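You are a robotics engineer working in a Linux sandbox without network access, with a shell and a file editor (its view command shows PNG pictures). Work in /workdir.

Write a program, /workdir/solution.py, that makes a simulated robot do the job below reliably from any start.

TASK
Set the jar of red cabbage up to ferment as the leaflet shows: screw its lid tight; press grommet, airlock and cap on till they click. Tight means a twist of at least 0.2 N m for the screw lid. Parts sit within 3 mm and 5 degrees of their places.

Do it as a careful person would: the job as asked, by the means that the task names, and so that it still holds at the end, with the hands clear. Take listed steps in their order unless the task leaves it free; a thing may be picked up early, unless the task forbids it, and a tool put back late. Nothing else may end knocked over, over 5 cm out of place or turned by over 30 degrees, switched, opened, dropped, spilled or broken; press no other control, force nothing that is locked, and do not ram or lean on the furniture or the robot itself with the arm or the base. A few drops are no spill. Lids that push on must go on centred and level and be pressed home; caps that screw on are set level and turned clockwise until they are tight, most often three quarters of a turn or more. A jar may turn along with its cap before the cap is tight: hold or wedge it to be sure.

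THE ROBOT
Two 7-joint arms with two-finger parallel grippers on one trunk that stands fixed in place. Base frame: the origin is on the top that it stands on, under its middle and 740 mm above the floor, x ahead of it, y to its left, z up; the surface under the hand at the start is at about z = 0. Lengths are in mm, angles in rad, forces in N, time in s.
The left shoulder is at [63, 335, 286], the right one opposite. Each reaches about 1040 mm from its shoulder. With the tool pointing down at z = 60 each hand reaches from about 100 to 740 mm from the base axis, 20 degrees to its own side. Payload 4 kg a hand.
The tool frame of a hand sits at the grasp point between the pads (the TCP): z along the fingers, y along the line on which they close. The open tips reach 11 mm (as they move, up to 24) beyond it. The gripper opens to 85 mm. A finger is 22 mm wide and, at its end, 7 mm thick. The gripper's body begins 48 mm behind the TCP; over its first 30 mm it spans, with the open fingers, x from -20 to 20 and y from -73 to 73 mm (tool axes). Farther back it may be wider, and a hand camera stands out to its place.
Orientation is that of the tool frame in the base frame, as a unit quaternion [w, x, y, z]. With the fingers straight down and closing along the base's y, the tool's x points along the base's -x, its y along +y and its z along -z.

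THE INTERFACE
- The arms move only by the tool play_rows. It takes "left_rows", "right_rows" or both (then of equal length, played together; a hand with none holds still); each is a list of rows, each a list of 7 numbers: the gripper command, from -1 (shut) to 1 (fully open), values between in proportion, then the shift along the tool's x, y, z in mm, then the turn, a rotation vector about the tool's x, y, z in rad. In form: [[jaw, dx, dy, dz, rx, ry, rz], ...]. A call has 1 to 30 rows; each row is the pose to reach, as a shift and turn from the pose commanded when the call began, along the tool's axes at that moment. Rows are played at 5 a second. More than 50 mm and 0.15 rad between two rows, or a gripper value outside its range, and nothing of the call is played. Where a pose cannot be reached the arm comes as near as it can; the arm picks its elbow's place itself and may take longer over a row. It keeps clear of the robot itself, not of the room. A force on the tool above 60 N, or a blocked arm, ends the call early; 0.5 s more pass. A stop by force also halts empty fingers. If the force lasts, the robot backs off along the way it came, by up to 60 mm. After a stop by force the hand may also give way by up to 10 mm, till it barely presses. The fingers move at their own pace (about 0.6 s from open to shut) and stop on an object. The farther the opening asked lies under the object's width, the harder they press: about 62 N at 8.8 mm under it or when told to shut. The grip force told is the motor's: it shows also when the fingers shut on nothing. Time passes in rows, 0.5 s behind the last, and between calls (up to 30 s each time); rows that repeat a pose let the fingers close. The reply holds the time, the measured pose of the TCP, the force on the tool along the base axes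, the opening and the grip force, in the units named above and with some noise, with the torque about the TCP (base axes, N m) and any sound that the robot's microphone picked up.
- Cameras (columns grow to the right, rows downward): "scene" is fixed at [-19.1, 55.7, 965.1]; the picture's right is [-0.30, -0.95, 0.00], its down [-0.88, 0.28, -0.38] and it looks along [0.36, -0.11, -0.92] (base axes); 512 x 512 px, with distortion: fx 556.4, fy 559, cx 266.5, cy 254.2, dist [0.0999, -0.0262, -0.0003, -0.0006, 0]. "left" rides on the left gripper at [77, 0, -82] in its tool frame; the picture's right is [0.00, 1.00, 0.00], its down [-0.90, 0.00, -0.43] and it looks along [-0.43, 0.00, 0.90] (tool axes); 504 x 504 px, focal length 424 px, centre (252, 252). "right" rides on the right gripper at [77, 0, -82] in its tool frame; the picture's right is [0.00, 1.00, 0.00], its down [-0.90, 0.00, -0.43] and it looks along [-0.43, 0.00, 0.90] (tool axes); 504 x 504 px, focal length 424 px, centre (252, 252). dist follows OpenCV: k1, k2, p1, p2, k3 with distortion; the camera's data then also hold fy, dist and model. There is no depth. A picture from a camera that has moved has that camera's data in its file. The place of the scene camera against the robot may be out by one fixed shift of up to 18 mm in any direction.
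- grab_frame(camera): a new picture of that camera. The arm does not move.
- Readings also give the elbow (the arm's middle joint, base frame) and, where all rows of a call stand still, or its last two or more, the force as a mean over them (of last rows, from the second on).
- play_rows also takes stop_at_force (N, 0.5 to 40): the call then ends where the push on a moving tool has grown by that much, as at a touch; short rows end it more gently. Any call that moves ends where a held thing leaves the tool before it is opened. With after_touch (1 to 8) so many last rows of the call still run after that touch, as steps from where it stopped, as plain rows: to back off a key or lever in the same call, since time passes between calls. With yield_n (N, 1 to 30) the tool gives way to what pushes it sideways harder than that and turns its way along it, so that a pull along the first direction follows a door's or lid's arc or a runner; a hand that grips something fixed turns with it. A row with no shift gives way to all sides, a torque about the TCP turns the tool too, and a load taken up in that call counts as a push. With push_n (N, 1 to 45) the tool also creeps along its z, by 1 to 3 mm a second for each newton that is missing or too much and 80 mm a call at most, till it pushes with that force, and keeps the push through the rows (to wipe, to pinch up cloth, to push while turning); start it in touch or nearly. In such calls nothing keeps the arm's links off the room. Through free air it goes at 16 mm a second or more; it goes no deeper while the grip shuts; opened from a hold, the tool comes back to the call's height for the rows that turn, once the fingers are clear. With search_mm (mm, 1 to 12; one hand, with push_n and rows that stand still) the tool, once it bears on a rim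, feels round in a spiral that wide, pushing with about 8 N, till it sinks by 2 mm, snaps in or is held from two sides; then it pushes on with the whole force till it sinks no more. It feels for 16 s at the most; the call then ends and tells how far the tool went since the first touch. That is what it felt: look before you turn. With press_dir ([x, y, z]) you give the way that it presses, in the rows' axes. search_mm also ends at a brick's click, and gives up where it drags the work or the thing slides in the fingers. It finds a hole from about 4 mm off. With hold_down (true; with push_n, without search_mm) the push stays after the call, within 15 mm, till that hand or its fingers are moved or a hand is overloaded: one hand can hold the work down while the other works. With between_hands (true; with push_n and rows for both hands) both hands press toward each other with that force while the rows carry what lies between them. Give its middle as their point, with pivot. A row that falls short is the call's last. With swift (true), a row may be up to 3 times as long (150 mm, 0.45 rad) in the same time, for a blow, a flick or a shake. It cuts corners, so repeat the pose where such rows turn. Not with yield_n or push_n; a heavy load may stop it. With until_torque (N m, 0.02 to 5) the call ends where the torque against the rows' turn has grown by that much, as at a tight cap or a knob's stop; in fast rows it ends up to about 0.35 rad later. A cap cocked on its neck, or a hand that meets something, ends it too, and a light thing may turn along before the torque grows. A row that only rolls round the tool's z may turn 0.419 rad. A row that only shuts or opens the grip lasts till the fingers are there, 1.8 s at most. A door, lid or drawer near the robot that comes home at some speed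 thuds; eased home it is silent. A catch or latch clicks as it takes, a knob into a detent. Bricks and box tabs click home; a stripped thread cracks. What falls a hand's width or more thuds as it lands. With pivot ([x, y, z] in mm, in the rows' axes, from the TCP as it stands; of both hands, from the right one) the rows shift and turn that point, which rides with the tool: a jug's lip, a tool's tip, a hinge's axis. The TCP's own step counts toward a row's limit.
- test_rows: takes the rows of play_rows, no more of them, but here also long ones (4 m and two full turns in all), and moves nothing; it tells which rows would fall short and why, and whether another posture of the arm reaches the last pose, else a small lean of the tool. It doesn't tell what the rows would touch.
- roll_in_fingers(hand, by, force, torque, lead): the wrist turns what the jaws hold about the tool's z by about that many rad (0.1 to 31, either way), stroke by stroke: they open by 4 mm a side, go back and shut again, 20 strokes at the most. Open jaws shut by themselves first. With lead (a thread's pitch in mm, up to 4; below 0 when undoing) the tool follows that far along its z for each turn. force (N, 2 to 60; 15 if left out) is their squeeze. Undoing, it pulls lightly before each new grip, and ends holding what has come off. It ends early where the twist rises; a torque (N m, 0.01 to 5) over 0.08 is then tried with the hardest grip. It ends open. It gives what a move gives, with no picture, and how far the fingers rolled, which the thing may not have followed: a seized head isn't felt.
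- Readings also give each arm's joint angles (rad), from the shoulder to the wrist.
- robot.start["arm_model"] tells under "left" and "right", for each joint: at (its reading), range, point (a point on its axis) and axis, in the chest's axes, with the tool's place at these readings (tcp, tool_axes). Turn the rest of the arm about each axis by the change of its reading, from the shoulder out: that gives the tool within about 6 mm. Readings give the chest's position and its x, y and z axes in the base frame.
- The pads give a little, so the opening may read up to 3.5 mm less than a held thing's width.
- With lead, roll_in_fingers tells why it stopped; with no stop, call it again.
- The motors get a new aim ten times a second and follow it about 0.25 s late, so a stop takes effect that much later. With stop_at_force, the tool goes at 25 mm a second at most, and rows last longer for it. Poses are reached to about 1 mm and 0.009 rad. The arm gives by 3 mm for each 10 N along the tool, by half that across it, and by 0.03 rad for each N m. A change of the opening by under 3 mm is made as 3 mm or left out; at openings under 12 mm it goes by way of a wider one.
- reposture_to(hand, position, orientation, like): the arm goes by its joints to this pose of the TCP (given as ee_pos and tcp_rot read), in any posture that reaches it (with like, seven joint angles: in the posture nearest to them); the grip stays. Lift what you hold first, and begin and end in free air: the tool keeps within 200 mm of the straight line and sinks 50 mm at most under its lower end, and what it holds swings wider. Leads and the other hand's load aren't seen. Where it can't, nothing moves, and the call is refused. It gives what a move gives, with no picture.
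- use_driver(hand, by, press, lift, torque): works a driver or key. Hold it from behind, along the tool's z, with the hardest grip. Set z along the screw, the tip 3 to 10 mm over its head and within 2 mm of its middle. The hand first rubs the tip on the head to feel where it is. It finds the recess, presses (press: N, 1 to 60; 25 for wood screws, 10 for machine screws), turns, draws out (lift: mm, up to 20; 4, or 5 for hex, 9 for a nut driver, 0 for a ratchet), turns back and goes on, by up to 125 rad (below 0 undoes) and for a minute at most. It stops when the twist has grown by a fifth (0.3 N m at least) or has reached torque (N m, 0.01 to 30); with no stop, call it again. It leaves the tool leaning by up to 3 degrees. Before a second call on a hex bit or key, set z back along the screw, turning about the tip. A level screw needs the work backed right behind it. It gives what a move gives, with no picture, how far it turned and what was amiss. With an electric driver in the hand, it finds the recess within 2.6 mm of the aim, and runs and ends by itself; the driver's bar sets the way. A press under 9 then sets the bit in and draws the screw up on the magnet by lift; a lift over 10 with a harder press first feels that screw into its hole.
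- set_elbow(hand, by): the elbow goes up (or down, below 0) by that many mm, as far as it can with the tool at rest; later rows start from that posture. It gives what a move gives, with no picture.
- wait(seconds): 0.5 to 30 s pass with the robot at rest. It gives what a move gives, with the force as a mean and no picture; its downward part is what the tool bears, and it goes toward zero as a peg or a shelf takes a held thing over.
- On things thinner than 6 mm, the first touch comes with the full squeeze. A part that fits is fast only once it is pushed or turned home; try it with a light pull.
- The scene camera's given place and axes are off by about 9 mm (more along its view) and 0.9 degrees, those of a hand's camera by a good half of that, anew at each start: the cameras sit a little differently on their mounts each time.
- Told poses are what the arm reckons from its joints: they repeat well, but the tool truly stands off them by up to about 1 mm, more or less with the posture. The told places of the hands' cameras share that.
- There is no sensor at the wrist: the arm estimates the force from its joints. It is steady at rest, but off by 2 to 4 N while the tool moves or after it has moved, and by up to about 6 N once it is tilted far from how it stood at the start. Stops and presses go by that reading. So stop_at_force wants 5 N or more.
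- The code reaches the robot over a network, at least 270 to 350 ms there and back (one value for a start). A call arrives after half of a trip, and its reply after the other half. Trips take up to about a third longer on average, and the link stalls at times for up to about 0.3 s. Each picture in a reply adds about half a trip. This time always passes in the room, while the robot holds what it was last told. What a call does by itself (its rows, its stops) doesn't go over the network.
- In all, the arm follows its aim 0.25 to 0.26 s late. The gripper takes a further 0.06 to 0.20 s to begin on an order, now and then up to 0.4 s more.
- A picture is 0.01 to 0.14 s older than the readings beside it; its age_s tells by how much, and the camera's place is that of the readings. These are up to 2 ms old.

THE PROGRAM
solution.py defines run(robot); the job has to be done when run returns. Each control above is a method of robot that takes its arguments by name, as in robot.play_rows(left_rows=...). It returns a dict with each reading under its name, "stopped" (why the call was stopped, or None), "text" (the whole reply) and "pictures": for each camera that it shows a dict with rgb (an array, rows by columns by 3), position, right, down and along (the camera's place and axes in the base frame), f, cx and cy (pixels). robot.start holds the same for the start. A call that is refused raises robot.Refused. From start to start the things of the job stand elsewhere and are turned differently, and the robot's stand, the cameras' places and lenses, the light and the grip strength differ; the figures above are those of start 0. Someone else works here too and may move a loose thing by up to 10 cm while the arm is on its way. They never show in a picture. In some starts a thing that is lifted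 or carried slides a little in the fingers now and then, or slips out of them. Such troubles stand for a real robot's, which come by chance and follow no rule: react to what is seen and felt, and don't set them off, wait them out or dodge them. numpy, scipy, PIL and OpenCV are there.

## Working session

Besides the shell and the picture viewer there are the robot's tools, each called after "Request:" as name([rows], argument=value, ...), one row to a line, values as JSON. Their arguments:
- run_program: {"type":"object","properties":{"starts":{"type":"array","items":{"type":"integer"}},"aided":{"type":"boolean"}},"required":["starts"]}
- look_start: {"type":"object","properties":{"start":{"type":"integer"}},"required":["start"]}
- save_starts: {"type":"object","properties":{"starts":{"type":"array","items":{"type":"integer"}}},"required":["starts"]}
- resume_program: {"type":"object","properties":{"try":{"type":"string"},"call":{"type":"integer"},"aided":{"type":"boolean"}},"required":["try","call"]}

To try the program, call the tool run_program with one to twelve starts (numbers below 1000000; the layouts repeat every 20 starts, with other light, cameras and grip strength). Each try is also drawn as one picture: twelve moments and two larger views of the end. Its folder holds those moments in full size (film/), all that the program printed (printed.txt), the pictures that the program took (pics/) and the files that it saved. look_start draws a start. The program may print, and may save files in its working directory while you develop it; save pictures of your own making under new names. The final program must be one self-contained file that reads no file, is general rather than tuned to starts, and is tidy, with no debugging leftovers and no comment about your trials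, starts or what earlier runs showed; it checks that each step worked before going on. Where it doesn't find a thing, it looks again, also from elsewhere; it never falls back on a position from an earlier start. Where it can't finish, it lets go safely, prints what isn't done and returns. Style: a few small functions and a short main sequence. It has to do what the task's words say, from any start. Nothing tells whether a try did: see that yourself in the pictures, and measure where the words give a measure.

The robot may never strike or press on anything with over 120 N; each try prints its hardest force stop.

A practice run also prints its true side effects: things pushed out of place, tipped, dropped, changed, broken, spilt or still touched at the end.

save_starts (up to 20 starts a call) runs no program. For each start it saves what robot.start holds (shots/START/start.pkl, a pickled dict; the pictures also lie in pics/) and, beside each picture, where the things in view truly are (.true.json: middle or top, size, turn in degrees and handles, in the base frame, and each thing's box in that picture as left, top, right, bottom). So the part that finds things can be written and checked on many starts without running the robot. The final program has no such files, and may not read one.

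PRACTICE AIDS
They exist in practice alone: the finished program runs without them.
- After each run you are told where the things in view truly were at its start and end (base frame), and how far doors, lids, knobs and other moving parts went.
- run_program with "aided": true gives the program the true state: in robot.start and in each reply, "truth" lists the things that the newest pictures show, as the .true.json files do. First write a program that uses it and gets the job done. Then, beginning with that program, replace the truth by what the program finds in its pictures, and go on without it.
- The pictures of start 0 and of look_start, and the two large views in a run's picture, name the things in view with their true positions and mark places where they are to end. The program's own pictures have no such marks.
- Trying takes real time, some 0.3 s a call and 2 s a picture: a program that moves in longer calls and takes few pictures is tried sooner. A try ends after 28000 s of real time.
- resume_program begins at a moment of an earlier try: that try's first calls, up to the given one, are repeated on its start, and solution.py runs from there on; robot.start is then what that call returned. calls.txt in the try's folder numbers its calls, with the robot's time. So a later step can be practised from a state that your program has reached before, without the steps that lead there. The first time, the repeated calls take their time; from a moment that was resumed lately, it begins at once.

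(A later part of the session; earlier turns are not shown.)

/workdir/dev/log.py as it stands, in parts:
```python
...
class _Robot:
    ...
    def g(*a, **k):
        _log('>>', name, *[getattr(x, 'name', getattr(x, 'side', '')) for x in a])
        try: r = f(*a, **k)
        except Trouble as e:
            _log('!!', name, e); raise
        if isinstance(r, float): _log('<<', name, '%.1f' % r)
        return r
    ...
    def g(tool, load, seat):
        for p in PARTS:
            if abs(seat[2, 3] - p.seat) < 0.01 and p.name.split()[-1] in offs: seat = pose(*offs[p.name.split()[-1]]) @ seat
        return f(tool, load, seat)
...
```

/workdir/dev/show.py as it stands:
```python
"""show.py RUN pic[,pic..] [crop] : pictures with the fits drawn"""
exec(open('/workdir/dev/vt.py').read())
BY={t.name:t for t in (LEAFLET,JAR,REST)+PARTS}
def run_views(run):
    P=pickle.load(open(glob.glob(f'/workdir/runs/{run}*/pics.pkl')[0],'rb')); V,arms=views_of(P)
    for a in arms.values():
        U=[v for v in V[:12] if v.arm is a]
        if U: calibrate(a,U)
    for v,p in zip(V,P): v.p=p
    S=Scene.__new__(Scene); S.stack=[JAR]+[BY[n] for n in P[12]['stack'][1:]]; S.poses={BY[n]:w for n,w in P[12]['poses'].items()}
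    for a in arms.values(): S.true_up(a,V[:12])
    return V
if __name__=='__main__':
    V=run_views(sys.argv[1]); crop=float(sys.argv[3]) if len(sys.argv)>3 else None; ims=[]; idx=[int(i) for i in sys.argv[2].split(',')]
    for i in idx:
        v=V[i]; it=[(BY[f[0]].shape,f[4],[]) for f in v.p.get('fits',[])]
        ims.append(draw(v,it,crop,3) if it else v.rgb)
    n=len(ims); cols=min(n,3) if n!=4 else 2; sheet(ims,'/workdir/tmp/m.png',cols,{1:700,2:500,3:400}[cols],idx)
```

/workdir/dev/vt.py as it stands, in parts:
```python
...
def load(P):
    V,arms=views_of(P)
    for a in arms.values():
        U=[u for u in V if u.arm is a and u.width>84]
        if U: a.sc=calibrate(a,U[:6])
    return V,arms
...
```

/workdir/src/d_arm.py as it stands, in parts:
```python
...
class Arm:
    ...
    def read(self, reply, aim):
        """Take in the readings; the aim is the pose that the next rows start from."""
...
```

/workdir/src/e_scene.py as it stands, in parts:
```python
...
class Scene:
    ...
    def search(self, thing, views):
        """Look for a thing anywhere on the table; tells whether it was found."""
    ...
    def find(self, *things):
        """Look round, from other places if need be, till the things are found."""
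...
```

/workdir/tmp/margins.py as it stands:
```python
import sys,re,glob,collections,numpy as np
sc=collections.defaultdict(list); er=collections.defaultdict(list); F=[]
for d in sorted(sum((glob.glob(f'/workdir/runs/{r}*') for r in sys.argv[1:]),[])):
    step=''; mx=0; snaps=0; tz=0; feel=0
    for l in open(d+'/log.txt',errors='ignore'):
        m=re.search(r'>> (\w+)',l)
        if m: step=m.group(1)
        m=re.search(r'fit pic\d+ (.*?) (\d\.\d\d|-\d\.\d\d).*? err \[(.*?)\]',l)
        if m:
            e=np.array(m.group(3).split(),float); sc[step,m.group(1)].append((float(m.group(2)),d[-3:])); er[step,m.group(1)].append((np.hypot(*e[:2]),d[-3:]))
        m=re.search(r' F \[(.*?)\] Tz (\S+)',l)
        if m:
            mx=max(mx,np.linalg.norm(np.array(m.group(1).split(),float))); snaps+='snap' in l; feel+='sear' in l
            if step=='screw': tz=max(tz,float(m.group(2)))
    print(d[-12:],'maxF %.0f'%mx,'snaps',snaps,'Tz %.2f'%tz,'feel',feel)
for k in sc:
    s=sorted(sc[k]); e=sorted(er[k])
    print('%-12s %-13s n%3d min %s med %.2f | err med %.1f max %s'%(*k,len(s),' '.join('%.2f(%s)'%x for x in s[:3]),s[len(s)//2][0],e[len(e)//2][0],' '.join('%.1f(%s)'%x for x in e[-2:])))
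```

View /workdir/runs/067_start152/film.png

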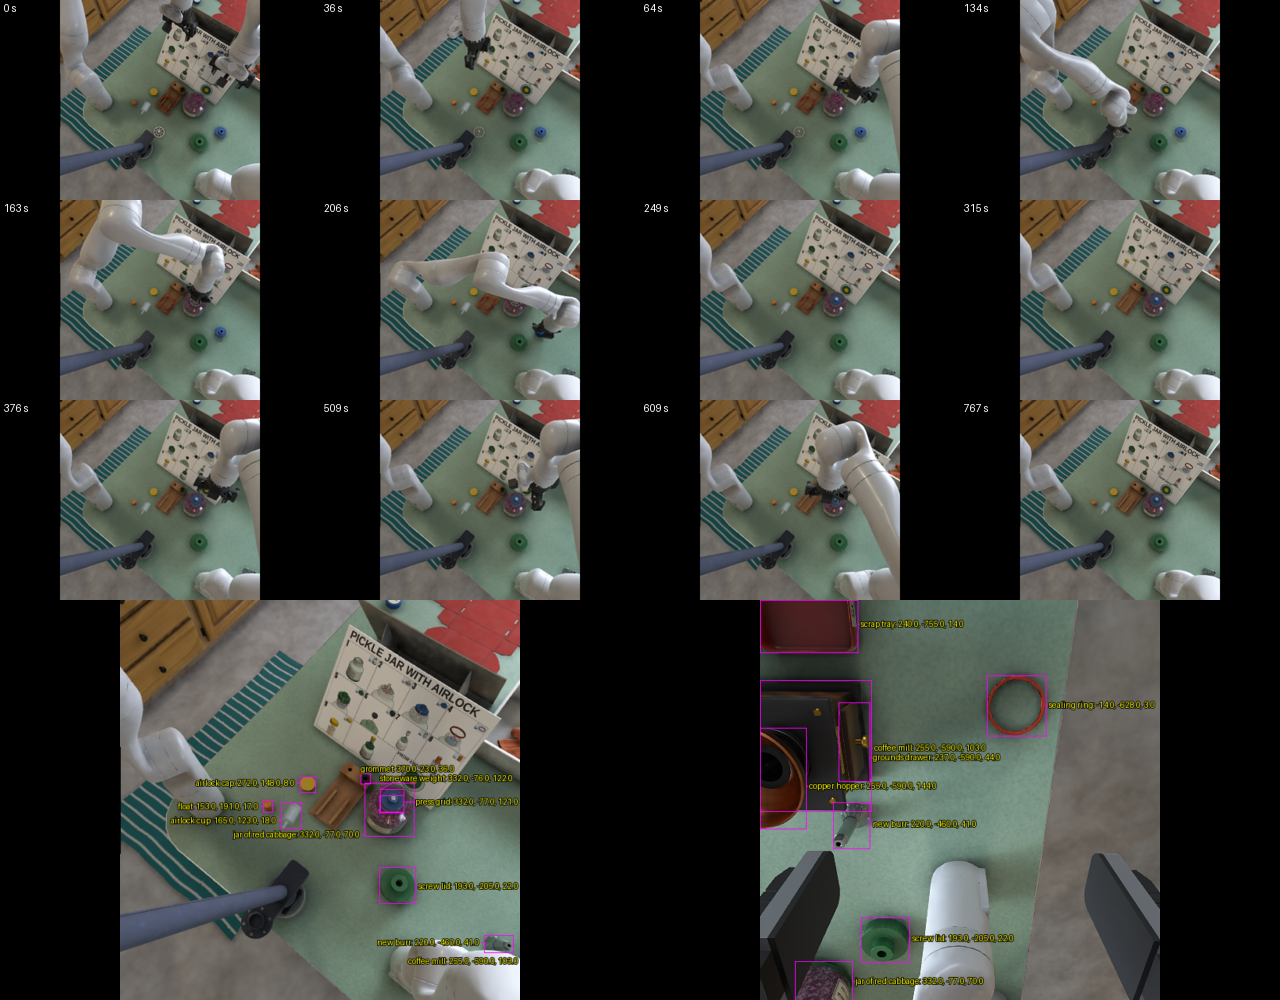

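```bash
cd /workdir && cat > tmp/dip.py <<'E'
import sys,re,glob,numpy as np
for d in sorted(sum((glob.glob(f'/workdir/runs/{r}*') for r in sys.argv[1:]),[])):
    L=open(d+'/log.txt',errors='ignore').read().split('\n')
    for i,l in enumerate(L):
        if '>> settle_ring' in l:
            P=[x for x in L[i-9:i] if '. play' in x][-5:]
            z=[re.search(r'play \w \[(.*?)\]',x).group(1).split()[2] for x in P]
            e=[x for x in L[i-9:i] if 'fit' in x and 'ring' in x]
            f=[x for x in L[i:i+9] if 'fit' in x and 'ring' in x]
            print(d[-12:],z[0],z[2],'T' if 'changed' in P[2] else '-', re.search(r' w (\S+)',P[2]).group(1), f[0][f[0].find('ring')+5:].split('true')[0][:60] if f else '', f[0].split('tilt')[-1] if f else '')
E
python tmp/dip.py 057 058 059 060 067
```

```text
s/057_start1 163.6 147.2 - 12.9 0.87/87/88 moved [-0.4  0.4 -4.4] tilt 0.0 err [ 0.7 -0.2 -0  0
057_start106 164.9 146.8 - 12.7 0.87/86/89 moved [-0.3  0.1 -3.3] tilt 0.0 err [0.3 0.6 0.9]  0
057_start107 163.9 159.1 T 12.9 0.98/71/97 moved [ 0.4  0.6 -0.6] tilt 4.7 err [-0.1 -0.8  0  5
057_start108 164.2 158.8 T 12.8 0.90/89/90 moved [-0.3  0.5 -3.6] tilt 0.0 err [ 0.7 -0.4  0  0
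057_start109 163.8 146.9 - 12.9 0.82/81/82 moved [ 0.8 -0.3 -4.1] tilt 0.0 err [ 0.2 -1.2  0  0
/057_start14 163.9 146.6 - 12.9 0.93/92/93 moved [-1.   0.6 -4.2] tilt 0.0 err [ 0.3  0.2 -0  0
058_start110 164.1 147.2 - 13.2 0.89/88/89 moved [-2.2 -0.7 -3.9] tilt 0.0 err [-0.  -0.7  0  0
058_start111 164. 146.9 - 12.7 0.82/81/82 moved [-0.5 -0.2 -4.2] tilt 0.0 err [-0.9  0.1 -0  0
058_start112 164.5 156.3 T 12.8 0.86/85/86 moved [-0.7 -0.2 -3.8] tilt 0.0 err [-1.  -0.1  0  0
058_start113 163.7 146.8 - 12.9 0.86/86/86 moved [-0.9  0.2 -4.7] tilt 0.0 err [-1.1 -1.3 -0  0
058_start114 164. 147.3 - 12.7 0.80/79/80 moved [-0.3 -0.5 -4.3] tilt 0.0 err [ 0.7 -0.5 -0  0
058_start115 164. 147. - 12.9 0.84/84/85 moved [-0.8 -0.1 -3.8] tilt 0.0 err [0.8 0.9 0.4]  0
058_start116 164. 147. - 12.9 0.85/84/85 moved [-1.7  0.1 -3.8] tilt 0.0 err [-0.3 -0.7  0  0
058_start117 164.1 146.8 - 12.9 0.89/89/90 moved [-0.6  0.7 -3.5] tilt 0.0 err [ 0.3 -1.3  0  0
058_start118 163.8 146.9 - 12.8 0.77/76/77 moved [-1.3  0.1 -4.2] tilt 0.0 err [-0.1  0.3  0  0
058_start119 163.9 147.2 - 12.8 0.86/86/86 moved [-1.   0.9 -3.7] tilt 0.0 err [-0.   0.3  0  0
058_start120 164.3 146.8 - 12.9 0.78/78/78 moved [-1.3  0.4 -3.7] tilt 0.0 err [0.  0.9 0.5]  0
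058_start121 164.2 146.7 - 12.9 0.85/85/86 moved [ 0.2 -0.2 -4. ] tilt 0.0 err [ 0.1 -1.1  0  0
059_start122 164.3 159.1 T 12.9 0.91/63/91 moved [1.9 0.6 0.3] tilt 6.1 err [ 0.5 -0.2  0.5]  6
059_start123 163.7 146.6 - 12.9 0.87/87/87 moved [-0.7  0.3 -4.4] tilt 0.0 err [-0.8 -0.8 -0  0
059_start124 164.5 147.4 - 12.7 0.91/91/91 moved [-0.7  0.  -2.8] tilt 0.0 err [-0.8 -1.5  1  0
059_start125 164. 147.6 - 13.3 0.90/90/91 moved [-1.   0.2 -4.1] tilt 0.0 err [-0.2  0.3  0  0
059_start126 164. 146.9 - 12.7 0.85/85/86 moved [-0.9  0.6 -3.6] tilt 0.0 err [1.  0.  0.6]  0
059_start127 164.2 147.3 - 12.8 0.90/89/90 moved [ 0.   0.1 -3.7] tilt 0.0 err [ 0.2 -0.8  0  0
059_start128 164.2 158.7 T 12.8 0.85/85/85 moved [-0.3 -0.2 -4. ] tilt 0.0 err [0.2 0.1 0.2]  0
059_start129 163.6 146.6 - 12.9 0.84/84/84 moved [ 0.5 -0.5 -4.7] tilt 0.0 err [-0.4  0.5 -0  0
059_start130 164.4 147. - 12.8 0.87/86/87 moved [-1.1  0.  -3.6] tilt 0.0 err [-0.6  0.3  0  0
059_start131 164. 146.4 - 12.8 0.82/81/82 moved [-0.9  0.3 -3.5] tilt 0.0 err [ 0.2 -0.1  0  0
059_start132 164.2 146.9 - 13.0 0.82/81/82 moved [ 0.1 -0.2 -4.8] tilt 0.0 err [ 0.3 -0.5 -0  0
059_start133 164.6 146.4 - 12.9 0.80/80/80 moved [-1.2 -0.3 -3.7] tilt 0.0 err [ 1.2 -0.6  0  0
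060_start129 163.5 147.3 - 12.9 0.87/86/86 moved [ 0.5  0.1 -4.6] tilt 0.0 err [-0.6  1.1 -0  0
060_start134 164. 155.9 T 13.2 0.90/90/91 moved [-0.6  0.1 -3.9] tilt 0.0 err [-1.  -0.2  0  0
060_start135 164.2 147.1 - 13.2 0.82/82/83 moved [-0.5  0.4 -4.4] tilt 0.0 err [-1.   0.3 -0  0
060_start136 164.7 146.4 - 12.9 0.91/90/92 moved [-1.2 -0.5 -3. ] tilt 0.0 err [ 0.6 -0.2  1  0
060_start137 164.4 147. - 12.7 0.92/92/93 moved [-0.6  0.8 -3.7] tilt 0.0 err [-0.2  0.9  0  0
060_start138 164. 146.5 - 13.2 0.77/76/77 moved [-0.5 -0.1 -4.1] tilt 0.0 err [-1.  -0.5  0  0
060_start139 164.1 147. - 12.8 0.84/84/85 moved [-0.3  0.4 -3.8] tilt 0.0 err [0.7 0.  0.4]  0
060_start140 164.1 159.4 T 12.9 0.78/54/78 moved [ 1.   1.3 -0.7] tilt 6.1 err [ 1.6 -0.4 -0  5
060_start141 163.8 147.1 - 12.7 0.87/87/87 moved [-0.7  0.1 -4. ] tilt 0.0 err [-0.2 -0.4  0  0
060_start142 164.1 146.6 - 12.9 0.78/77/77 moved [-0.2  0.4 -4.2] tilt 0.0 err [-0.7  0.   0  0
060_start143 164.5 147.7 - 13.1 0.87/61/86 moved [ 0.9 -0.2 -0.1] tilt 5.3 err [-1.  -0.2  0  5
060_start149 164.1 147. - 12.9 0.91/91/92 moved [ 0.  -0.5 -3.7] tilt 0.0 err [ 0.1 -0.9  0  0
067_start144 164.2 146.4 - 12.7 0.87/86/87 moved [-1.2 -0.4 -3.6] tilt 0.0 err [-0.1 -0.7  0  0
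067_start145 164.3 155.8 T 13.3 0.76/75/76 moved [-0.6  0.1 -4.2] tilt 0.0 err [-0.8 -0.   0  0
067_start146 164.8 146.7 - 12.9 0.87/87/87 moved [-0.2 -0.6 -3.6] tilt 0.0 err [ 1.2 -0.7  0  0
067_start147 164. 147.3 - 12.8 0.86/86/86 moved [-0.2  0.4 -4.2] tilt 0.0 err [ 0.8  0.7 -0  0
067_start148 164.6 146.6 - 12.9 0.96/96/96 moved [-1.1  0.9 -3. ] tilt 0.0 err [-0.2  0.6  1  0
067_start150 164.2 147.1 - 12.8 0.89/89/90 moved [-0.5 -0.5 -3.3] tilt 0.0 err [ 0.2 -0.7  0  0
067_start151 164. 147.7 - 13.2 0.78/78/78 moved [-0.3  0.1 -3.4] tilt 0.0 err [-0.3 -1.4  0  0
067_start152 164.3 158.7 T 12.9 0.49/48/49 moved [-0.4 -0.6 -9.5] tilt 0.0 err [-76.7   2.3   1
067_start153 164.4 147.1 - 12.8 0.81/80/81 moved [-1.  -0.2 -3.9] tilt 0.0 err [-0.1 -0.8  0  0
067_start154 164.1 147. - 12.7 0.89/88/89 moved [-0.3 -0.5 -3.9] tilt 0.0 err [ 0.3 -1.5  0  0
067_start155 164.2 146.8 - 12.8 0.87/86/86 moved [-0.3  0.6 -3.5] tilt 0.0 err [ 0.7 -0.8  0  0
067_start156 163.9 147. - 12.8 0.83/82/83 moved [-1.1 -0.7 -3.6] tilt 0.0 err [ 0.5 -0.2  0  0
```

```bash
cd /workdir && python dev/show.py 067_start152 28,29 1.5
```

```text
(no output)
```

View /workdir/tmp/m.png

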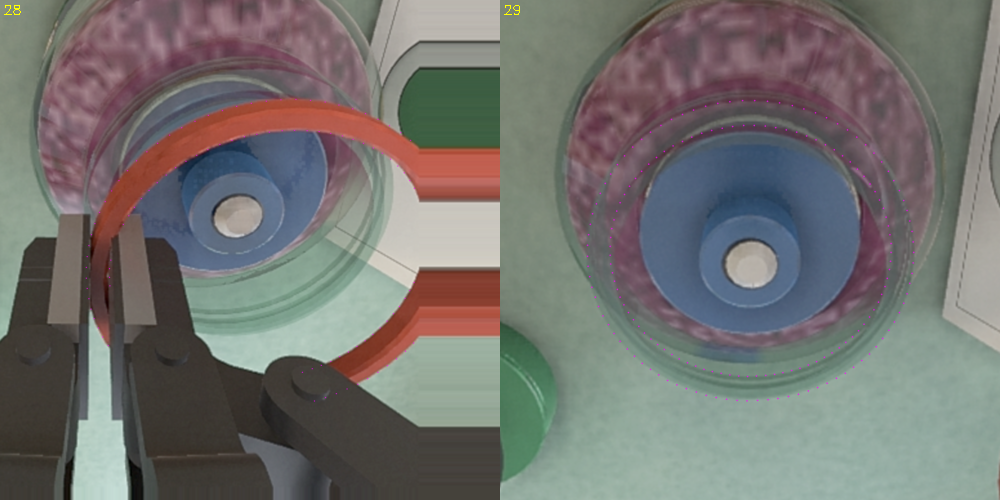

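```bash
cd /workdir && grep -a "cup\|!!\|survey" runs/067_start155/log.txt | cut -c1-210 | head -60
```

```text
  0     0 >> survey  
 28    92 search airlock cup (array([267. , 303.1,  18. ]), 90)  11 11 12 0 0 5 16 7 12 8 9 0
 28    92 search airlock cup (array([266.1, 304.2,  18. ]), 90)  15 11 10 0 4 5 22 12 9 8 0 6
229   660 >> take  airlock cup
233   685 attitude airlock cup 90.0 err [ 0.1 -0.8  0. ] true [266.0, 305.0, 18.0] tilt 90
233   685 fit pic45 airlock cup 0.21 moved [-0.1  0.2  0. ] tilt 90.0 err [ 0.3 -0.6  0. ] true [266.0, 305.0, 18.0] tilt 90
233   685 !! take the airlock cup is not where it was
234   690 >> survey  
263   778 search airlock cup (array([266.2, 304.1,  18. ]), 90)  15 9 4 5 0 0 23 12 3 4 17 0 0 8 5 0 1 0
263   778 >> take  airlock cup
267   829 attitude airlock cup 90.0 err [ 0.2 -0.9  0. ] true [266.0, 305.0, 18.0] tilt 90
267   829 fit pic58 airlock cup 0.18 moved [-0.6  0.8  0. ] tilt 90.0 err [-0.3 -0.1  0. ] true [266.0, 305.0, 18.0] tilt 90
267   829 !! take the airlock cup is not where it was
268   833 >> survey  
296   910 search airlock cup (array([266. , 304.1,  18. ]), 90)  15 10 5 7 0 0 23 12 4 11 0 11 0 6 8 0 0 0
296   910 >> take  airlock cup
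299   956 attitude airlock cup 90.0 err [ 0.6 -1.5  0. ] true [266.0, 305.0, 18.0] tilt 90
299   956 fit pic71 airlock cup 0.34 moved [ 1.  -0.1  0. ] tilt 90.0 err [ 0.8 -1.7  0. ] true [266.0, 305.0, 18.0] tilt 90
301   961 fit pic72 airlock cup 0.00 moved [ 1.5 -2.3  0. ] tilt 90.0 err [41.3 46.9  0. ] true [226.0, 254.0, 18.0] tilt 90
301   961 !! take the airlock cup is not where it was
302   964 >> survey  
331  1052 search airlock cup (array([226.4, 252.8,  18. ]), 90)  17 9 8 6 2 0 23 13 0 10 0 9 0 8 6 0 0 0
331  1052 >> take  airlock cup
334  1105 attitude airlock cup 90.0 err [ 1.  -2.1  0. ] true [226.0, 254.0, 18.0] tilt 90
334  1105 fit pic85 airlock cup 0.24 moved [ 0. -0.  0.] tilt 90.0 err [ 1.  -2.1  0. ] true [226.0, 254.0, 18.0] tilt 90
336  1110 fit pic86 airlock cup 0.29 moved [-0.1  1.6  0. ] tilt 90.0 err [ 0.7 -0.6  0. ] true [226.0, 254.0, 18.0] tilt 90
340  1119 >> set_on  right airlock cup
341  1119 fit pic87 airlock cup 0.41/40/41 moved [0.  0.1 0.5] tilt 89.8 err [ 0.1 -0.4  0.7] true [227.0, 253.0, 108.0] tilt 90
345  1129 fit pic88 airlock cup 0.58/57/58 moved [ 0.  -0.  -0.2] tilt 28.4 err [-1.  -0.8 -0.5] true [327.0, 56.0, 257.0] tilt 29
347  1132 fit pic89 airlock cup 0.63/62/62 moved [-0.2  0.2  0.2] tilt 0.8 err [-0.6 -0.2 -0.6] true [319.0, -44.0, 226.0] tilt 0
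351  1142 >> press  right airlock cup
351  1142 >> inspect  right airlock cup  
355  1153 fit pic90 airlock cup 0.81/80/80 moved [-0.3 -0.5 -1.5] tilt 0.0 err [ 0.7 -1.3  0. ] true [319.0, -43.0, 191.0] tilt 0
367  1175 >> inspect  right airlock cup 
371  1179 fit pic91 airlock cup 0.81/81/81 moved [-0.2 -0.2 -0.4] tilt 0.0 err [ 0.7 -0.6 -0.4] true [319.0, -43.0, 190.0] tilt 0
386  1223 fit pic95 airlock cup 0.98 moved [-0.1 -0.6  0. ] tilt 0.0 err [ 0.9 -1.   0. ] true [319.0, -43.0, 190.0] tilt 0
388  1226 fit pic96 airlock cup 0.66 moved [-0.   0.2  0. ] tilt 0.0 err [ 0.9 -0.9  0. ] true [319.0, -43.0, 190.0] tilt 0
396  1244 fit pic97 airlock cup 0.81 moved [0.1 0.5 0. ] tilt 0.0 err [ 1.  -0.4  0. ] true [319.0, -43.0, 190.0] tilt 0
400  1249 fit pic98 airlock cup 0.79 moved [ 0. -0.  0.] tilt 0.0 err [ 1.  -0.4  0. ] true [319.0, -43.0, 190.0] tilt 0
414  1287 fit pic102 airlock cup 0.95 moved [-0.1 -0.   0. ] tilt 0.0 err [ 0.9 -0.4  0. ] true [319.0, -43.0, 190.0] tilt 0
416  1290 fit pic103 airlock cup 0.81 moved [-0.1 -0.1  0. ] tilt 0.0 err [ 0.8 -0.5  0. ] true [319.0, -43.0, 190.0] tilt 0
```

```bash
cd /workdir && python tmp/offs.py 067; python tmp/offs.py 058 059 060 | head -3; grep -a -c "pop" runs/067*/log.txt; python tmp/margins.py 067 | cut -c1-170; cat dev/exp.sh; cat dev/show.py
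```

```text
grid     n12 mean [  0.1  -0.2 121. ] sd [0.9 1.1 0. ] z 121.0 121.0 tilt 0 worst [(np.float64(2.8), '145'), (np.float64(2.2), '150'), (np.float64(1.4), '151'), (np.float64(1.4), '156'), (np.float64(1.4), '155')]
weight   n12 mean [ -0.2  -0.1 122. ] sd [1.  1.1 0. ] z 122.0 122.0 tilt 0 worst [(np.float64(2.8), '145'), (np.float64(2.2), '150'), (np.float64(1.4), '146'), (np.float64(1.4), '144'), (np.float64(1.4), '156')]
ring     n11 mean [ -0.1  -0.2 137. ] sd [0.5 0.6 0. ] z 137.0 137.0 tilt 0 worst [(np.float64(1.0), '145'), (np.float64(1.0), '147'), (np.float64(1.0), '150'), (np.float64(1.0), '148'), (np.float64(1.0), '153')]
lid      n11 mean [  0.   0. 142.] sd [0. 0. 0.] z 142.0 142.0 tilt 0 worst [(np.float64(0.0), '144'), (np.float64(0.0), '145'), (np.float64(0.0), '146'), (np.float64(0.0), '147'), (np.float64(0.0), '148')]
grommet  n11 mean [  0.   0. 166.] sd [0. 0. 0.] z 166.0 166.0 tilt 0 worst [(np.float64(0.0), '144'), (np.float64(0.0), '145'), (np.float64(0.0), '146'), (np.float64(0.0), '147'), (np.float64(0.0), '148')]
cup      n11 mean [  0.   0. 190.] sd [0. 0. 0.] z 190.0 190.0 tilt 0 worst [(np.float64(0.0), '144'), (np.float64(0.0), '145'), (np.float64(0.0), '146'), (np.float64(0.0), '147'), (np.float64(0.0), '148')]
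float    n11 mean [  0.3  -0.2 204.3] sd [0.7 0.7 0.4] z 204.0 205.0 tilt 0 worst [(np.float64(2.2), '155'), (np.float64(1.4), '148'), (np.float64(1.0), '147'), (np.float64(1.0), '144'), (np.float64(1.0), '153')]
cap      n11 mean [  0.   0. 222.] sd [0. 0. 0.] z 222.0 222.0 tilt 0 worst [(np.float64(0.0), '144'), (np.float64(0.0), '145'), (np.float64(0.0), '146'), (np.float64(0.0), '147'), (np.float64(0.0), '148')]
grid     n36 mean [ -0.2  -0.  121. ] sd [0.9 1.1 0. ] z 121.0 121.0 tilt 0 worst [(np.float64(2.2), '112'), (np.float64(2.2), '117'), (np.float64(2.2), '135'), (np.float64(2.2), '138'), (np.float64(2.0), '137')]
weight   n36 mean [ -0.4  -0.  122. ] sd [1.1 1.2 0. ] z 122.0 122.0 tilt 0 worst [(np.float64(3.2), '112'), (np.float64(2.8), '135'), (np.float64(2.2), '126'), (np.float64(2.2), '111'), (np.float64(2.2), '127')]
ring     n36 mean [ -0.1  -0.1 137. ] sd [0.5 0.5 0. ] z 137.0 137.0 tilt 0 worst [(np.float64(1.4), '116'), (np.float64(1.4), '131'), (np.float64(1.0), '114'), (np.float64(1.0), '112'), (np.float64(1.0), '117')]
runs/067_start144/log.txt:0
runs/067_start145/log.txt:0
runs/067_start146/log.txt:0
runs/067_start147/log.txt:0
runs/067_start148/log.txt:0
runs/067_start150/log.txt:0
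runs/067_start151/log.txt:0
runs/067_start152/log.txt:0
runs/067_start153/log.txt:0
runs/067_start154/log.txt:0
runs/067_start155/log.txt:0
runs/067_start156/log.txt:0
067_start144 maxF 38 snaps 3 Tz 0.00 feel 0
067_start145 maxF 40 snaps 3 Tz 0.00 feel 1
067_start146 maxF 39 snaps 3 Tz 0.00 feel 1
067_start147 maxF 38 snaps 3 Tz 0.00 feel 1
067_start148 maxF 38 snaps 3 Tz 0.00 feel 1
067_start150 maxF 39 snaps 3 Tz 0.00 feel 1
067_start151 maxF 40 snaps 3 Tz 0.00 feel 0
067_start152 maxF 6 snaps 0 Tz 0.00 feel 0
067_start153 maxF 39 snaps 3 Tz 0.00 feel 0
067_start154 maxF 39 snaps 3 Tz 0.00 feel 0
067_start155 maxF 39 snaps 3 Tz 0.00 feel 0
067_start156 maxF 39 snaps 3 Tz 0.00 feel 1
take         press grid    n 24 min 0.61(145) 0.63(154) 0.64(145) med 0.70 | err med 0.8 max 2.2(148) 2.3(148)
set_on       press grid    n 36 min 0.50(154) 0.52(145) 0.54(154) med 0.62 | err med 0.8 max 2.0(148) 2.5(148)
set_on       jar           n 36 min 0.36(145) 0.39(153) 0.40(148) med 0.45 | err med 0.8 max 2.1(148) 2.4(151)
inspect      press grid    n 12 min 0.60(147) 0.61(145) 0.62(154) med 0.67 | err med 0.9 max 1.1(147) 2.2(148)
take         weight        n 28 min 0.00(144) 0.02(151) 0.53(154) med 0.67 | err med 0.8 max 58.2(151) 81.5(144)
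set_on       weight        n 36 min 0.49(154) 0.50(144) 0.50(153) med 0.59 | err med 0.9 max 1.4(156) 1.4(146)
inspect      weight        n 12 min 0.54(155) 0.55(147) 0.56(144) med 0.60 | err med 0.8 max 1.2(151) 1.3(146)
take         sealing ring  n 24 min 0.52(148) 0.54(146) 0.55(151) med 0.63 | err med 0.8 max 2.0(151) 2.2(146)
set_on       sealing ring  n 47 min 0.58(154) 0.62(145) 0.62(151) med 0.68 | err med 0.9 max 1.7(146) 1.7(148)
inspect      sealing ring  n 23 min 0.49(152) 0.74(145) 0.76(145) med 0.87 | err med 1.0 max 1.5(154) 76.7(152)
take         screw lid     n 22 min 0.61(145) 0.64(151) 0.65(156) med 0.73 | err med 1.1 max 1.7(151) 1.7(148)
set_on       screw lid     n 77 min 0.44(148) 0.46(146) 0.46(154) med 0.63 | err med 0.9 max 2.3(151) 2.7(145)
inspect      screw lid     n 99 min 0.46(145) 0.46(145) 0.49(144) med 0.55 | err med 0.9 max 2.4(151) 2.5(151)
take         grommet       n 22 min 0.70(145) 0.73(145) 0.73(151) med 0.86 | err med 0.8 max 2.4(151) 2.5(151)
set_on       grommet       n 33 min 0.54(145) 0.57(145) 0.57(145) med 0.69 | err med 1.0 max 2.0(151) 2.2(151)
inspect      grommet       n 22 min 0.67(145) 0.68(145) 0.72(153) med 0.80 | err med 0.8 max 1.7(151) 1.8(151)
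take         airlock cup   n 28 min 0.00(155) 0.18(155) 0.21(155) med 0.58 | err med 0.9 max 2.3(155) 62.5(155)
set_on       airlock cup   n 77 min 0.38(154) 0.39(156) 0.41(147) med 0.76 | err med 1.0 max 2.2(151) 2.4(148)
inspect      airlock cup   n 44 min 0.60(145) 0.61(145) 0.62(145) med 0.82 | err med 0.9 max 1.6(151) 1.7(151)
take         float         n 24 min 0.00(154) 0.54(154) 0.56(145) med 0.62 | err med 0.9 max 1.6(151) 59.5(154)
set_on       float         n 33 min 0.44(145) 0.52(145) 0.52(153) med 0.59 | err med 0.9 max 1.6(146) 1.7(151)
inspect      float         n 22 min 0.42(145) 0.43(145) 0.47(153) med 0.53 | err med 0.9 max 1.7(151) 1.8(151)
take         airlock cap   n 22 min 0.59(144) 0.59(153) 0.59(156) med 0.64 | err med 0.9 max 1.5(155) 1.6(155)
set_on       airlock cap   n 33 min 0.57(144) 0.62(145) 0.63(153) med 0.71 | err med 1.1 max 1.8(146) 1.8(151)
inspect      airlock cap   n 22 min 0.60(145) 0.60(145) 0.60(155) med 0.72 | err med 1.0 max 1.7(151) 2.0(151)
survey       sealing ring  n  1 min 0.36(152) med 0.36 | err med 651.6 max 651.6(152)
#!/bin/sh
cd /workdir; cat src/[a-g]_*.py dev/elib.py $1 > solution.py
"""show.py RUN pic[,pic..] [crop] : pictures with the fits drawn"""
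exec(open('/workdir/dev/vt.py').read())
BY={t.name:t for t in (LEAFLET,JAR,REST)+PARTS}
def run_views(run):
    P=pickle.load(open(glob.glob(f'/workdir/runs/{run}*/pics.pkl')[0],'rb')); V,arms=views_of(P)
    for a in arms.values():
        U=[v for v in V[:12] if v.arm is a]
        if U: calibrate(a,U)
    for v,p in zip(V,P): v.p=p
    S=Scene.__new__(Scene); S.stack=[JAR]+[BY[n] for n in P[12]['stack'][1:]]; S.poses={BY[n]:w for n,w in P[12]['poses'].items()}
    for a in arms.values(): S.true_up(a,V[:12])
    return V
if __name__=='__main__':
    V=run_views(sys.argv[1]); crop=float(sys.argv[3]) if len(sys.argv)>3 else None; ims=[]; idx=[int(i) for i in sys.argv[2].split(',')]
    for i in idx:
        v=V[i]; it=[(BY[f[0]].shape,f[4],[]) for f in v.p.get('fits',[])]
        ims.append(draw(v,it,crop,3) if it else v.rgb)
    n=len(ims); cols=min(n,3) if n!=4 else 2; sheet(ims,'/workdir/tmp/m.png',cols,{1:700,2:500,3:400}[cols],idx)
```

```bash
cd /workdir && python dev/show.py 067_start155 45,58,85,86 2.0; cat > tmp/grid.py <<'E'
import sys,glob,pickle,re,numpy as np
np.set_printoptions(suppress=True,precision=1,linewidth=200)
rows=[]
for d in sorted(sum((glob.glob(f'/workdir/runs/{r}*') for r in sys.argv[2:]),[])):
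    name=sys.argv[1]
    L=open(d+'/log.txt',errors='ignore').read().split('\n')
    i=[k for k,l in enumerate(L) if '>> set_on' in l and name in l][-1]
    F=[]
    for l in L[i:i+30]:
        if '>> take' in l: break
        m=re.search(r'fit pic\d+ (.*?) (\d\.\d\d).*? err \[(.*?)\] true \[(.*?)\]',l)
        if m: F.append((m.group(1),np.array(m.group(3).split(),float),np.array(m.group(4).split(','),float)))
    try:
        jar=[f for f in F if f[0]=='jar'][0]; g=[f for f in F if name in f[0]]
        rows.append(np.r_[jar[1][:2],g[1][1][:2],g[2][1][:2],(g[2][2]-jar[2])[:2],(g[3][2]-jar[2])[:2],g[3][1][:2]])
        print(d[-3:],L[i].split()[4][0],'jarerr',jar[1][:2],'inhand',g[1][1],g[2][1],'hover off',(g[2][2]-jar[2])[:2],'end off',(g[3][2]-jar[2])[:2],'inspect err',g[3][1][:2])
    except Exception as e: print(d,e)
R=np.array(rows); print(R.mean(0)); print(R.std(0))
E
python tmp/grid.py grid 060 067
```

```text
129 l jarerr [-0.5  0.1] inhand [-0.5  0.5  0.6] [-0.3  1.   0.8] hover off [-1.  0.] end off [-1.  0.] inspect err [-0.4  0.7]
134 l jarerr [-1.  -1.1] inhand [-0.8 -1.9  0.5] [-0.4 -1.2  0.9] hover off [-1.  0.] end off [-1.  0.] inspect err [-0.2 -0.7]
135 l jarerr [-0.4 -0.3] inhand [-0.9  0.2 -0. ] [-0.1  0.5  0.4] hover off [-1.  0.] end off [0. 0.] inspect err [-0.9  0.8]
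136 l jarerr [-0.3  0.1] inhand [0.5 0.1 0.6] [-0.2 -0.1  0.9] hover off [0. 0.] end off [-1.  0.] inspect err [0.5 0.2]
137 r jarerr [-0.2  0.8] inhand [0.  1.3 0.6] [-0.   0.7  0.7] hover off [0. 0.] end off [0. 0.] inspect err [-0.5  1. ]
138 l jarerr [-0.7  0.1] inhand [ 0.1  0.7 -0.3] [0.1 0.4 0.1] hover off [-1.  0.] end off [-1.  0.] inspect err [-0.4  0.4]
139 l jarerr [0.9 0.2] inhand [ 0.5  0.1 -0.1] [-0.   0.9  0.2] hover off [1. 0.] end off [1. 0.] inspect err [0.7 0.3]
140 r jarerr [ 0.9 -0.1] inhand [1.5 0.2 1.2] [1.4 0.2 0.5] hover off [0. 0.] end off [0. 0.] inspect err [ 1.2 -0.4]
141 l jarerr [ 0.3 -0.7] inhand [ 0.5 -0.6  0.4] [-0.4 -0.6  0.5] hover off [1. 0.] end off [1. 0.] inspect err [ 0.  -1.1]
142 l jarerr [0.1 1.3] inhand [-0.1  1.1  0.1] [0.6 1.  0. ] hover off [-1.  1.] end off [-1.  1.] inspect err [-0.1  1.2]
143 l jarerr [-0.1 -0.1] inhand [-0.6 -1.   0.3] [ 0.3 -0.2  0.9] hover off [-1.  0.] end off [0. 0.] inspect err [-0.6 -0.2]
149 l jarerr [-0.1  0.1] inhand [ 0.3 -0.4 -0.5] [ 0.5 -0.2 -0.5] hover off [-1.  0.] end off [ 0. -1.] inspect err [-0.5  1. ]
144 l jarerr [0.  0.1] inhand [-0.1  0.2  0.7] [-0.3  0.1  0.8] hover off [0. 1.] end off [0. 0.] inspect err [0.1 0.4]
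145 l jarerr [-0.9  0.7] inhand [-0.9  0.3  0.5] [-0.1  1.3 -0.2] hover off [-2.  0.] end off [-1.  1.] inspect err [-0.7  0.6]
146 l jarerr [ 0.3 -0.2] inhand [ 0.7 -0.   0.6] [ 0.6 -0.7  0.5] hover off [0. 0.] end off [0. 0.] inspect err [ 0.5 -0.6]
147 l jarerr [-0.4  0.4] inhand [ 0.2 -0.3  0.4] [-0.4 -0.  -0.1] hover off [0. 1.] end off [0. 0.] inspect err [-0.3  1.1]
148 l jarerr [-1.6 -1.4] inhand [-1.  -1.3 -0.3] [-1.8 -0.9  0.1] hover off [ 0. -1.] end off [ 0. -1.] inspect err [-1.6 -1.5]
150 r jarerr [-0.1  0.3] inhand [-0.3 -0.   1. ] [ 0.6 -0.5  0.5] hover off [0. 0.] end off [0. 0.] inspect err [ 0.3 -0.8]
151 l jarerr [-0.9 -0.7] inhand [-1.2 -0.2  0.6] [-0.4 -0.4  0.6] hover off [-1. -1.] end off [-1. -1.] inspect err [-0.5 -0.9]
152 l jarerr [0.5 0.3] inhand [0.8 0.3 0.5] [0.9 0.4 0. ] hover off [0. 0.] end off [0. 0.] inspect err [0.9 0.4]
153 l jarerr [-0.2 -0.5] inhand [-0.1 -0.2  0.7] [-0.4 -0.4  0.7] hover off [ 0. -1.] end off [ 0. -1.] inspect err [-0.7 -0.1]
154 l jarerr [-0.2 -0.3] inhand [-0.7 -1.3 -0.2] [ 0.3 -0.4 -0.3] hover off [0. 0.] end off [0. 0.] inspect err [ 0.6 -0.7]
155 l jarerr [ 0.3 -0.9] inhand [ 0.2 -0.1  0.5] [-0.3 -0.4  0.7] hover off [ 1. -1.] end off [ 1. -1.] inspect err [ 0.  -1.1]
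156 l jarerr [ 0.4 -0. ] inhand [ 0.8 -0.2 -0.3] [ 0.8 -0.2  0.3] hover off [0. 0.] end off [0. 0.] inspect err [ 0.4 -0.3]
[-0.2 -0.1 -0.  -0.1  0.   0.  -0.3 -0.  -0.2 -0.1 -0.1 -0. ]
[0.6 0.6 0.7 0.7 0.6 0.6 0.7 0.5 0.6 0.5 0.6 0.8]
```

View /workdir/tmp/m.png

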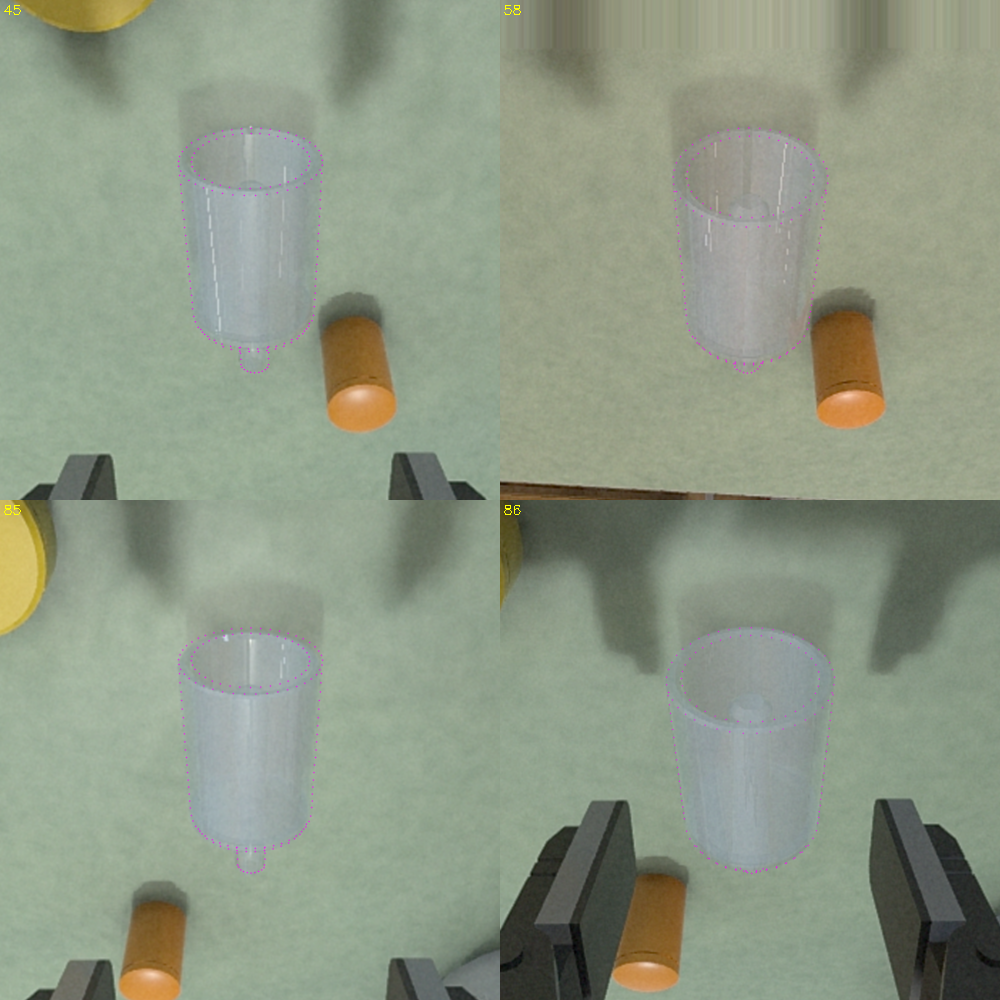

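```bash
cd /workdir && cat > tmp/course.py <<'E'
import sys,glob,pickle,numpy as np
for d in sys.argv[1:]:
    P=pickle.load(open('/workdir/runs/'+d+'/pics.pkl','rb')); last=None; print(d)
    for p in P[12:]:
        t=p['truth']; t=t.get('things',t) if isinstance(t,dict) else t
        T={x['name']:np.array(x['centre']) for x in t if 'centre' in x}
        j=T.get('jar of red cabbage')
        if j is None: continue
        s=' '.join('%s %s'%(k[-6:],(T[k]-[*j[:2],0]).astype(int)) for k in ('press grid','stoneware weight') if k in T and np.hypot(*(T[k]-j)[:2])<10)+' jar %s'%j[:2]
        if s!=last: print('  n',p['n'],len(p['stack']),s)
        last=s
E
python tmp/course.py 067_start145 067_start150 067_start156 | head -70; grep -a -A16 ">> set_on.*weight" runs/067_start145/log.txt | cut -c1-220
```

```text
067_start145
  n 33 1  jar [269. -46.]
  n 45 1 s grid [ -2   0 170] jar [269. -46.]
  n 53 2 s grid [ -1   1 121] jar [269. -46.]
  n 69 2 s grid [ -1   1 121] weight [ -1   1 166] jar [269. -46.]
  n 77 3 s grid [ -1   0 121] weight [  0   0 122] jar [269. -46.]
  n 191 5 s grid [  0   0 121] weight [  0   0 122] jar [269. -46.]
  n 218 6 s grid [ -2   1 121] weight [ -2   2 122] jar [270. -46.]
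  n 294 8 s grid [ -2   2 121] weight [ -2   2 122] jar [270. -46.]
067_start150
  n 32 1  jar [277. -51.]
  n 44 1 s grid [  0   0 169] jar [277. -51.]
  n 52 2 s grid [  0   0 121] jar [277. -51.]
  n 69 2 s grid [  0   0 121] weight [  0   0 167] jar [277. -51.]
  n 77 3 s grid [  0  -1 121] weight [  0  -1 122] jar [277. -51.]
  n 143 5 s grid [  1  -1 121] weight [  1  -1 122] jar [277. -51.]
  n 190 5 s grid [  1  -2 121] weight [  1  -2 122] jar [278. -51.]
067_start156
  n 32 1  jar [302. -60.]
  n 44 1 s grid [  0   0 169] jar [302. -60.]
  n 52 2 s grid [  0   0 121] jar [302. -60.]
  n 68 2 s grid [  0   0 121] weight [  0   0 167] jar [302. -60.]
  n 76 3 s grid [  0  -1 121] weight [  0  -1 122] jar [302. -60.]
  n 103 4 s grid [  1  -1 121] weight [  1  -1 122] jar [301. -60.]
  n 142 5 s grid [  0  -1 121] weight [  0  -1 122] jar [302. -60.]
  n 189 5 s grid [  0   0 121] weight [  1  -1 122] jar [302. -61.]
  n 216 6 s grid [  0   0 121] weight [  1   0 122] jar [302. -61.]
  n 228 6 s grid [  1   0 121] weight [  1   0 122] jar [302. -61.]
  n 253 7 s grid [  0   0 121] weight [  1   0 122] jar [302. -61.]
  n 299 8 s grid [  0  -1 121] weight [  1  -1 122] jar [302. -60.]
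  n 338 9 s grid [  1  -1 121] weight [  1  -1 122] jar [302. -60.]
 63   212 >> set_on  left weight
 64   212 fit pic20 weight 0.62/52/62 moved [ 0.6 -0.1  0.1] tilt 2.1 err [0.3 1.  0. ] true [94.0, -106.0, 103.0] tilt 0
 65   214    . play l [  95.  -106.1  255.9] F [ 0.   1.1 -1.2] Tz 0.05 w 24.1 g22 q [-0.  -0.5]   
 66   217    . play l [242.6  -0.4 255.8] F [ 0.   1.  -1.2] Tz 0.14 w 24.1 g22 q [0. 0.]   
 67   217 fit pic21 weight 0.56/55/58 moved [ 0.2 -0.5  0.5] tilt 0.0 err [-0.3  0.8  0.7] true [242.0, -1.0, 230.0] tilt 2
 67   217 fit pic21 jar 0.45 moved [0.1 0.7 0. ] tilt 0.0 err [-0.8  1.4  0. ] true [269.0, -46.0, 70.0] tilt 0
 68   220    . play l [269.  -45.  191.4] F [-0.1  0.3 -0.7] Tz 0.11 w 24.1 g22 q [0.1 0. ]   
 69   220 fit pic22 weight 0.53/53/54 moved [-0.4  0.6 -0.7] tilt 0.0 err [-0.3  1.  -0.2] true [268.0, -45.0, 166.0] tilt 2
 70   222    . play l [268.8 -44.8 189.8] F [ 0.1  0.3 -0.1] Tz 0.11 w 24.1 g22 q [0.1 0. ]   
 71   227    . play l [269.3 -45.7 147.4] F [0.6 0.7 1.4] Tz 0.07 w 24.1 g22 q [0.1 0. ] stop  the force on the tool changed by as 
 72   229    . play l [269.3 -45.7 147.4] F [0.6 1.2 0.9] Tz 0.08 w 32.5 g0 q [0.1 0. ]   
 73   230    . play l [269.2 -45.3 202.5] F [-0.6 -0.3 -0.9] Tz -0.01 w 32.5 g0 q [0.1 0. ]   
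 73   230 >> inspect  left weight 
 74   233    . play l [269.1 -45.2 339.7] F [-0.7  1.1 -0.1] Tz 0.08 w 32.5 g0 q [0. 0.]   
 75   234    . repo l [267.8 -44.6 340.2] F [-0.3  0.1 -1.4] Tz 0.11 w 32.5 g0 q [-0.  0.]   
 76   236    . play l [268.7 -44.1 188.6] F [-0.5  0.6 -0.3] Tz 0.16 w 85.0 g0 q [-0. -0.]   
 77   236 fit pic23 weight 0.62/61/63 moved [ 0.2 -0.6 -0.6] tilt 0.0 err [-0.6  0.7 -1.1] true [269.0, -46.0, 122.0] tilt 0
```

```bash
cd /workdir && cat > tmp/course2.py <<'E'
import sys,glob,pickle,numpy as np,collections
np.set_printoptions(suppress=True,precision=2,linewidth=200)
S=collections.defaultdict(list); D=collections.defaultdict(list)
for d in sorted(sum((glob.glob(f'/workdir/runs/{r}*') for r in sys.argv[1:]),[])):
    P=pickle.load(open(d+'/pics.pkl','rb')); cnt=collections.Counter(); last=None
    for p in P[12:]:
        t=p['truth']; t=t.get('things',t) if isinstance(t,dict) else t
        T={x['name']:np.array(x['centre']) for x in t if 'centre' in x}
        j=T.get('jar of red cabbage'); key=(len(p['stack']),p['load'] is not None)
        k='stoneware weight'
        if j is None or k not in T or T[k][2]>125 or np.hypot(*(T[k]-j)[:2])>10: continue
        cnt[key]+=1
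        if cnt[key]>3: continue
        o=(T[k]-j)[:2]; S[key+(cnt[key],)].append(o@o)
        if last is not None: D[key+(cnt[key],)].append((o-last)@(o-last))
        last=o
for k in sorted(S): print(k,len(S[k]),'msq %.2f'%np.mean(S[k]),'step msq %.2f'%np.mean(D[k] or [0]))
t=P[30]['truth']; t=t.get('things',t) if isinstance(t,dict) else t
for x in t: print({k:v for k,v in x.items() if k!='box'})
E
python tmp/course2.py 057 058 059 060 067
```

```text
(3, False, 1) 54 msq 1.76 step msq 0.00
(3, False, 2) 54 msq 1.76 step msq 0.00
(3, False, 3) 54 msq 1.76 step msq 0.00
(3, True, 1) 54 msq 1.76 step msq 0.00
(3, True, 2) 54 msq 1.76 step msq 0.00
(3, True, 3) 54 msq 1.76 step msq 0.00
(4, False, 1) 54 msq 1.80 step msq 0.15
(4, False, 2) 54 msq 1.89 step msq 0.06
(4, False, 3) 54 msq 1.89 step msq 0.00
(4, True, 1) 53 msq 1.91 step msq 0.00
(4, True, 2) 53 msq 1.91 step msq 0.00
(4, True, 3) 53 msq 1.91 step msq 0.00
(5, False, 1) 53 msq 2.42 step msq 0.58
(5, False, 2) 53 msq 2.68 step msq 0.83
(5, False, 3) 53 msq 2.68 step msq 0.00
(5, True, 1) 53 msq 2.68 step msq 0.00
(5, True, 2) 53 msq 2.68 step msq 0.00
(5, True, 3) 53 msq 2.68 step msq 0.00
(6, False, 1) 53 msq 2.77 step msq 0.43
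(6, False, 2) 53 msq 2.77 step msq 0.08
(6, False, 3) 53 msq 2.77 step msq 0.00
(6, True, 1) 53 msq 2.77 step msq 0.00
(6, True, 2) 53 msq 2.77 step msq 0.00
(6, True, 3) 53 msq 2.77 step msq 0.00
(7, False, 1) 53 msq 2.77 step msq 0.04
(7, False, 2) 53 msq 2.77 step msq 0.11
(7, False, 3) 53 msq 2.77 step msq 0.00
(7, True, 1) 53 msq 2.77 step msq 0.00
(7, True, 2) 53 msq 2.77 step msq 0.00
(7, True, 3) 53 msq 2.77 step msq 0.00
(8, False, 1) 53 msq 2.77 step msq 0.00
(8, False, 2) 53 msq 2.79 step msq 0.02
(8, False, 3) 53 msq 2.79 step msq 0.00
(8, True, 1) 53 msq 2.79 step msq 0.00
(8, True, 2) 53 msq 2.79 step msq 0.00
(8, True, 3) 53 msq 2.79 step msq 0.00
(9, False, 1) 53 msq 2.81 step msq 0.13
(9, False, 2) 53 msq 2.77 step msq 0.08
{'name': 'jar of red cabbage', 'centre': [301.0, -60.0, 70.0], 'size': [116.0, 116.0, 140.0], 'yaw': -74.0, 'tilt': 0, 'foot_top_z': [0.0, 140.0]}
{'name': 'press grid', 'centre': [302.0, -61.0, 121.0], 'size': [58.0, 58.0, 31.0], 'yaw': -134.0, 'tilt': 0, 'foot_top_z': [105.0, 136.0]}
{'name': 'stoneware weight', 'centre': [302.0, -61.0, 122.0], 'size': [56.0, 56.0, 25.0], 'yaw': -6.0, 'tilt': 0, 'foot_top_z': [109.0, 134.0]}
{'name': 'sealing ring', 'centre': [301.0, -61.0, 137.0], 'size': [77.0, 77.0, 6.0], 'yaw': -92.0, 'tilt': 0, 'foot_top_z': [134.0, 141.0]}
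{'name': 'float', 'centre': [164.0, 260.0, 17.0], 'size': [22.0, 22.0, 34.0], 'yaw': 156.0, 'tilt': 0, 'foot_top_z': [0.0, 34.0]}
{'name': 'screw lid', 'centre': [232.0, -277.0, 22.0], 'size': [86.0, 86.0, 44.0], 'yaw': -178.0, 'tilt': 0, 'foot_top_z': [0.0, 44.0]}
{'name': 'grommet', 'centre': [370.0, 73.0, 36.0], 'size': [26.0, 25.0, 18.0], 'yaw': -90.0, 'tilt': 0, 'foot_top_z': [27.0, 45.0]}
{'name': 'airlock cup', 'centre': [349.0, 287.0, 18.0], 'size': [36.0, 36.0, 71.0], 'yaw': 77.0, 'tilt': 90, 'foot_top_z': [0.0, 36.0]}
{'name': 'airlock cap', 'centre': [315.0, 193.0, 8.0], 'size': [43.0, 43.0, 15.0], 'yaw': 69.0, 'tilt': 0, 'foot_top_z': [0.0, 15.0]}
{'name': 'drying rest', 'centre': [305.0, 100.0, 17.0], 'size': [90.0, 190.0, 34.0], 'yaw': -90.0, 'tilt': 0, 'foot_top_z': [0.0, 34.0]}
{'name': 'leaflet', 'centre': [519.0, 57.0, 133.0], 'size': [420.0, 193.0, 265.0], 'yaw': -88.0, 'tilt': 0, 'foot_top_z': [0.0, 265.0]}
{'name': 'new burr', 'centre': [220.0, -410.0, 41.0], 'size': [44.0, 44.0, 82.0], 'yaw': -90.0, 'tilt': 0, 'foot_top_z': [0.0, 82.0]}
```

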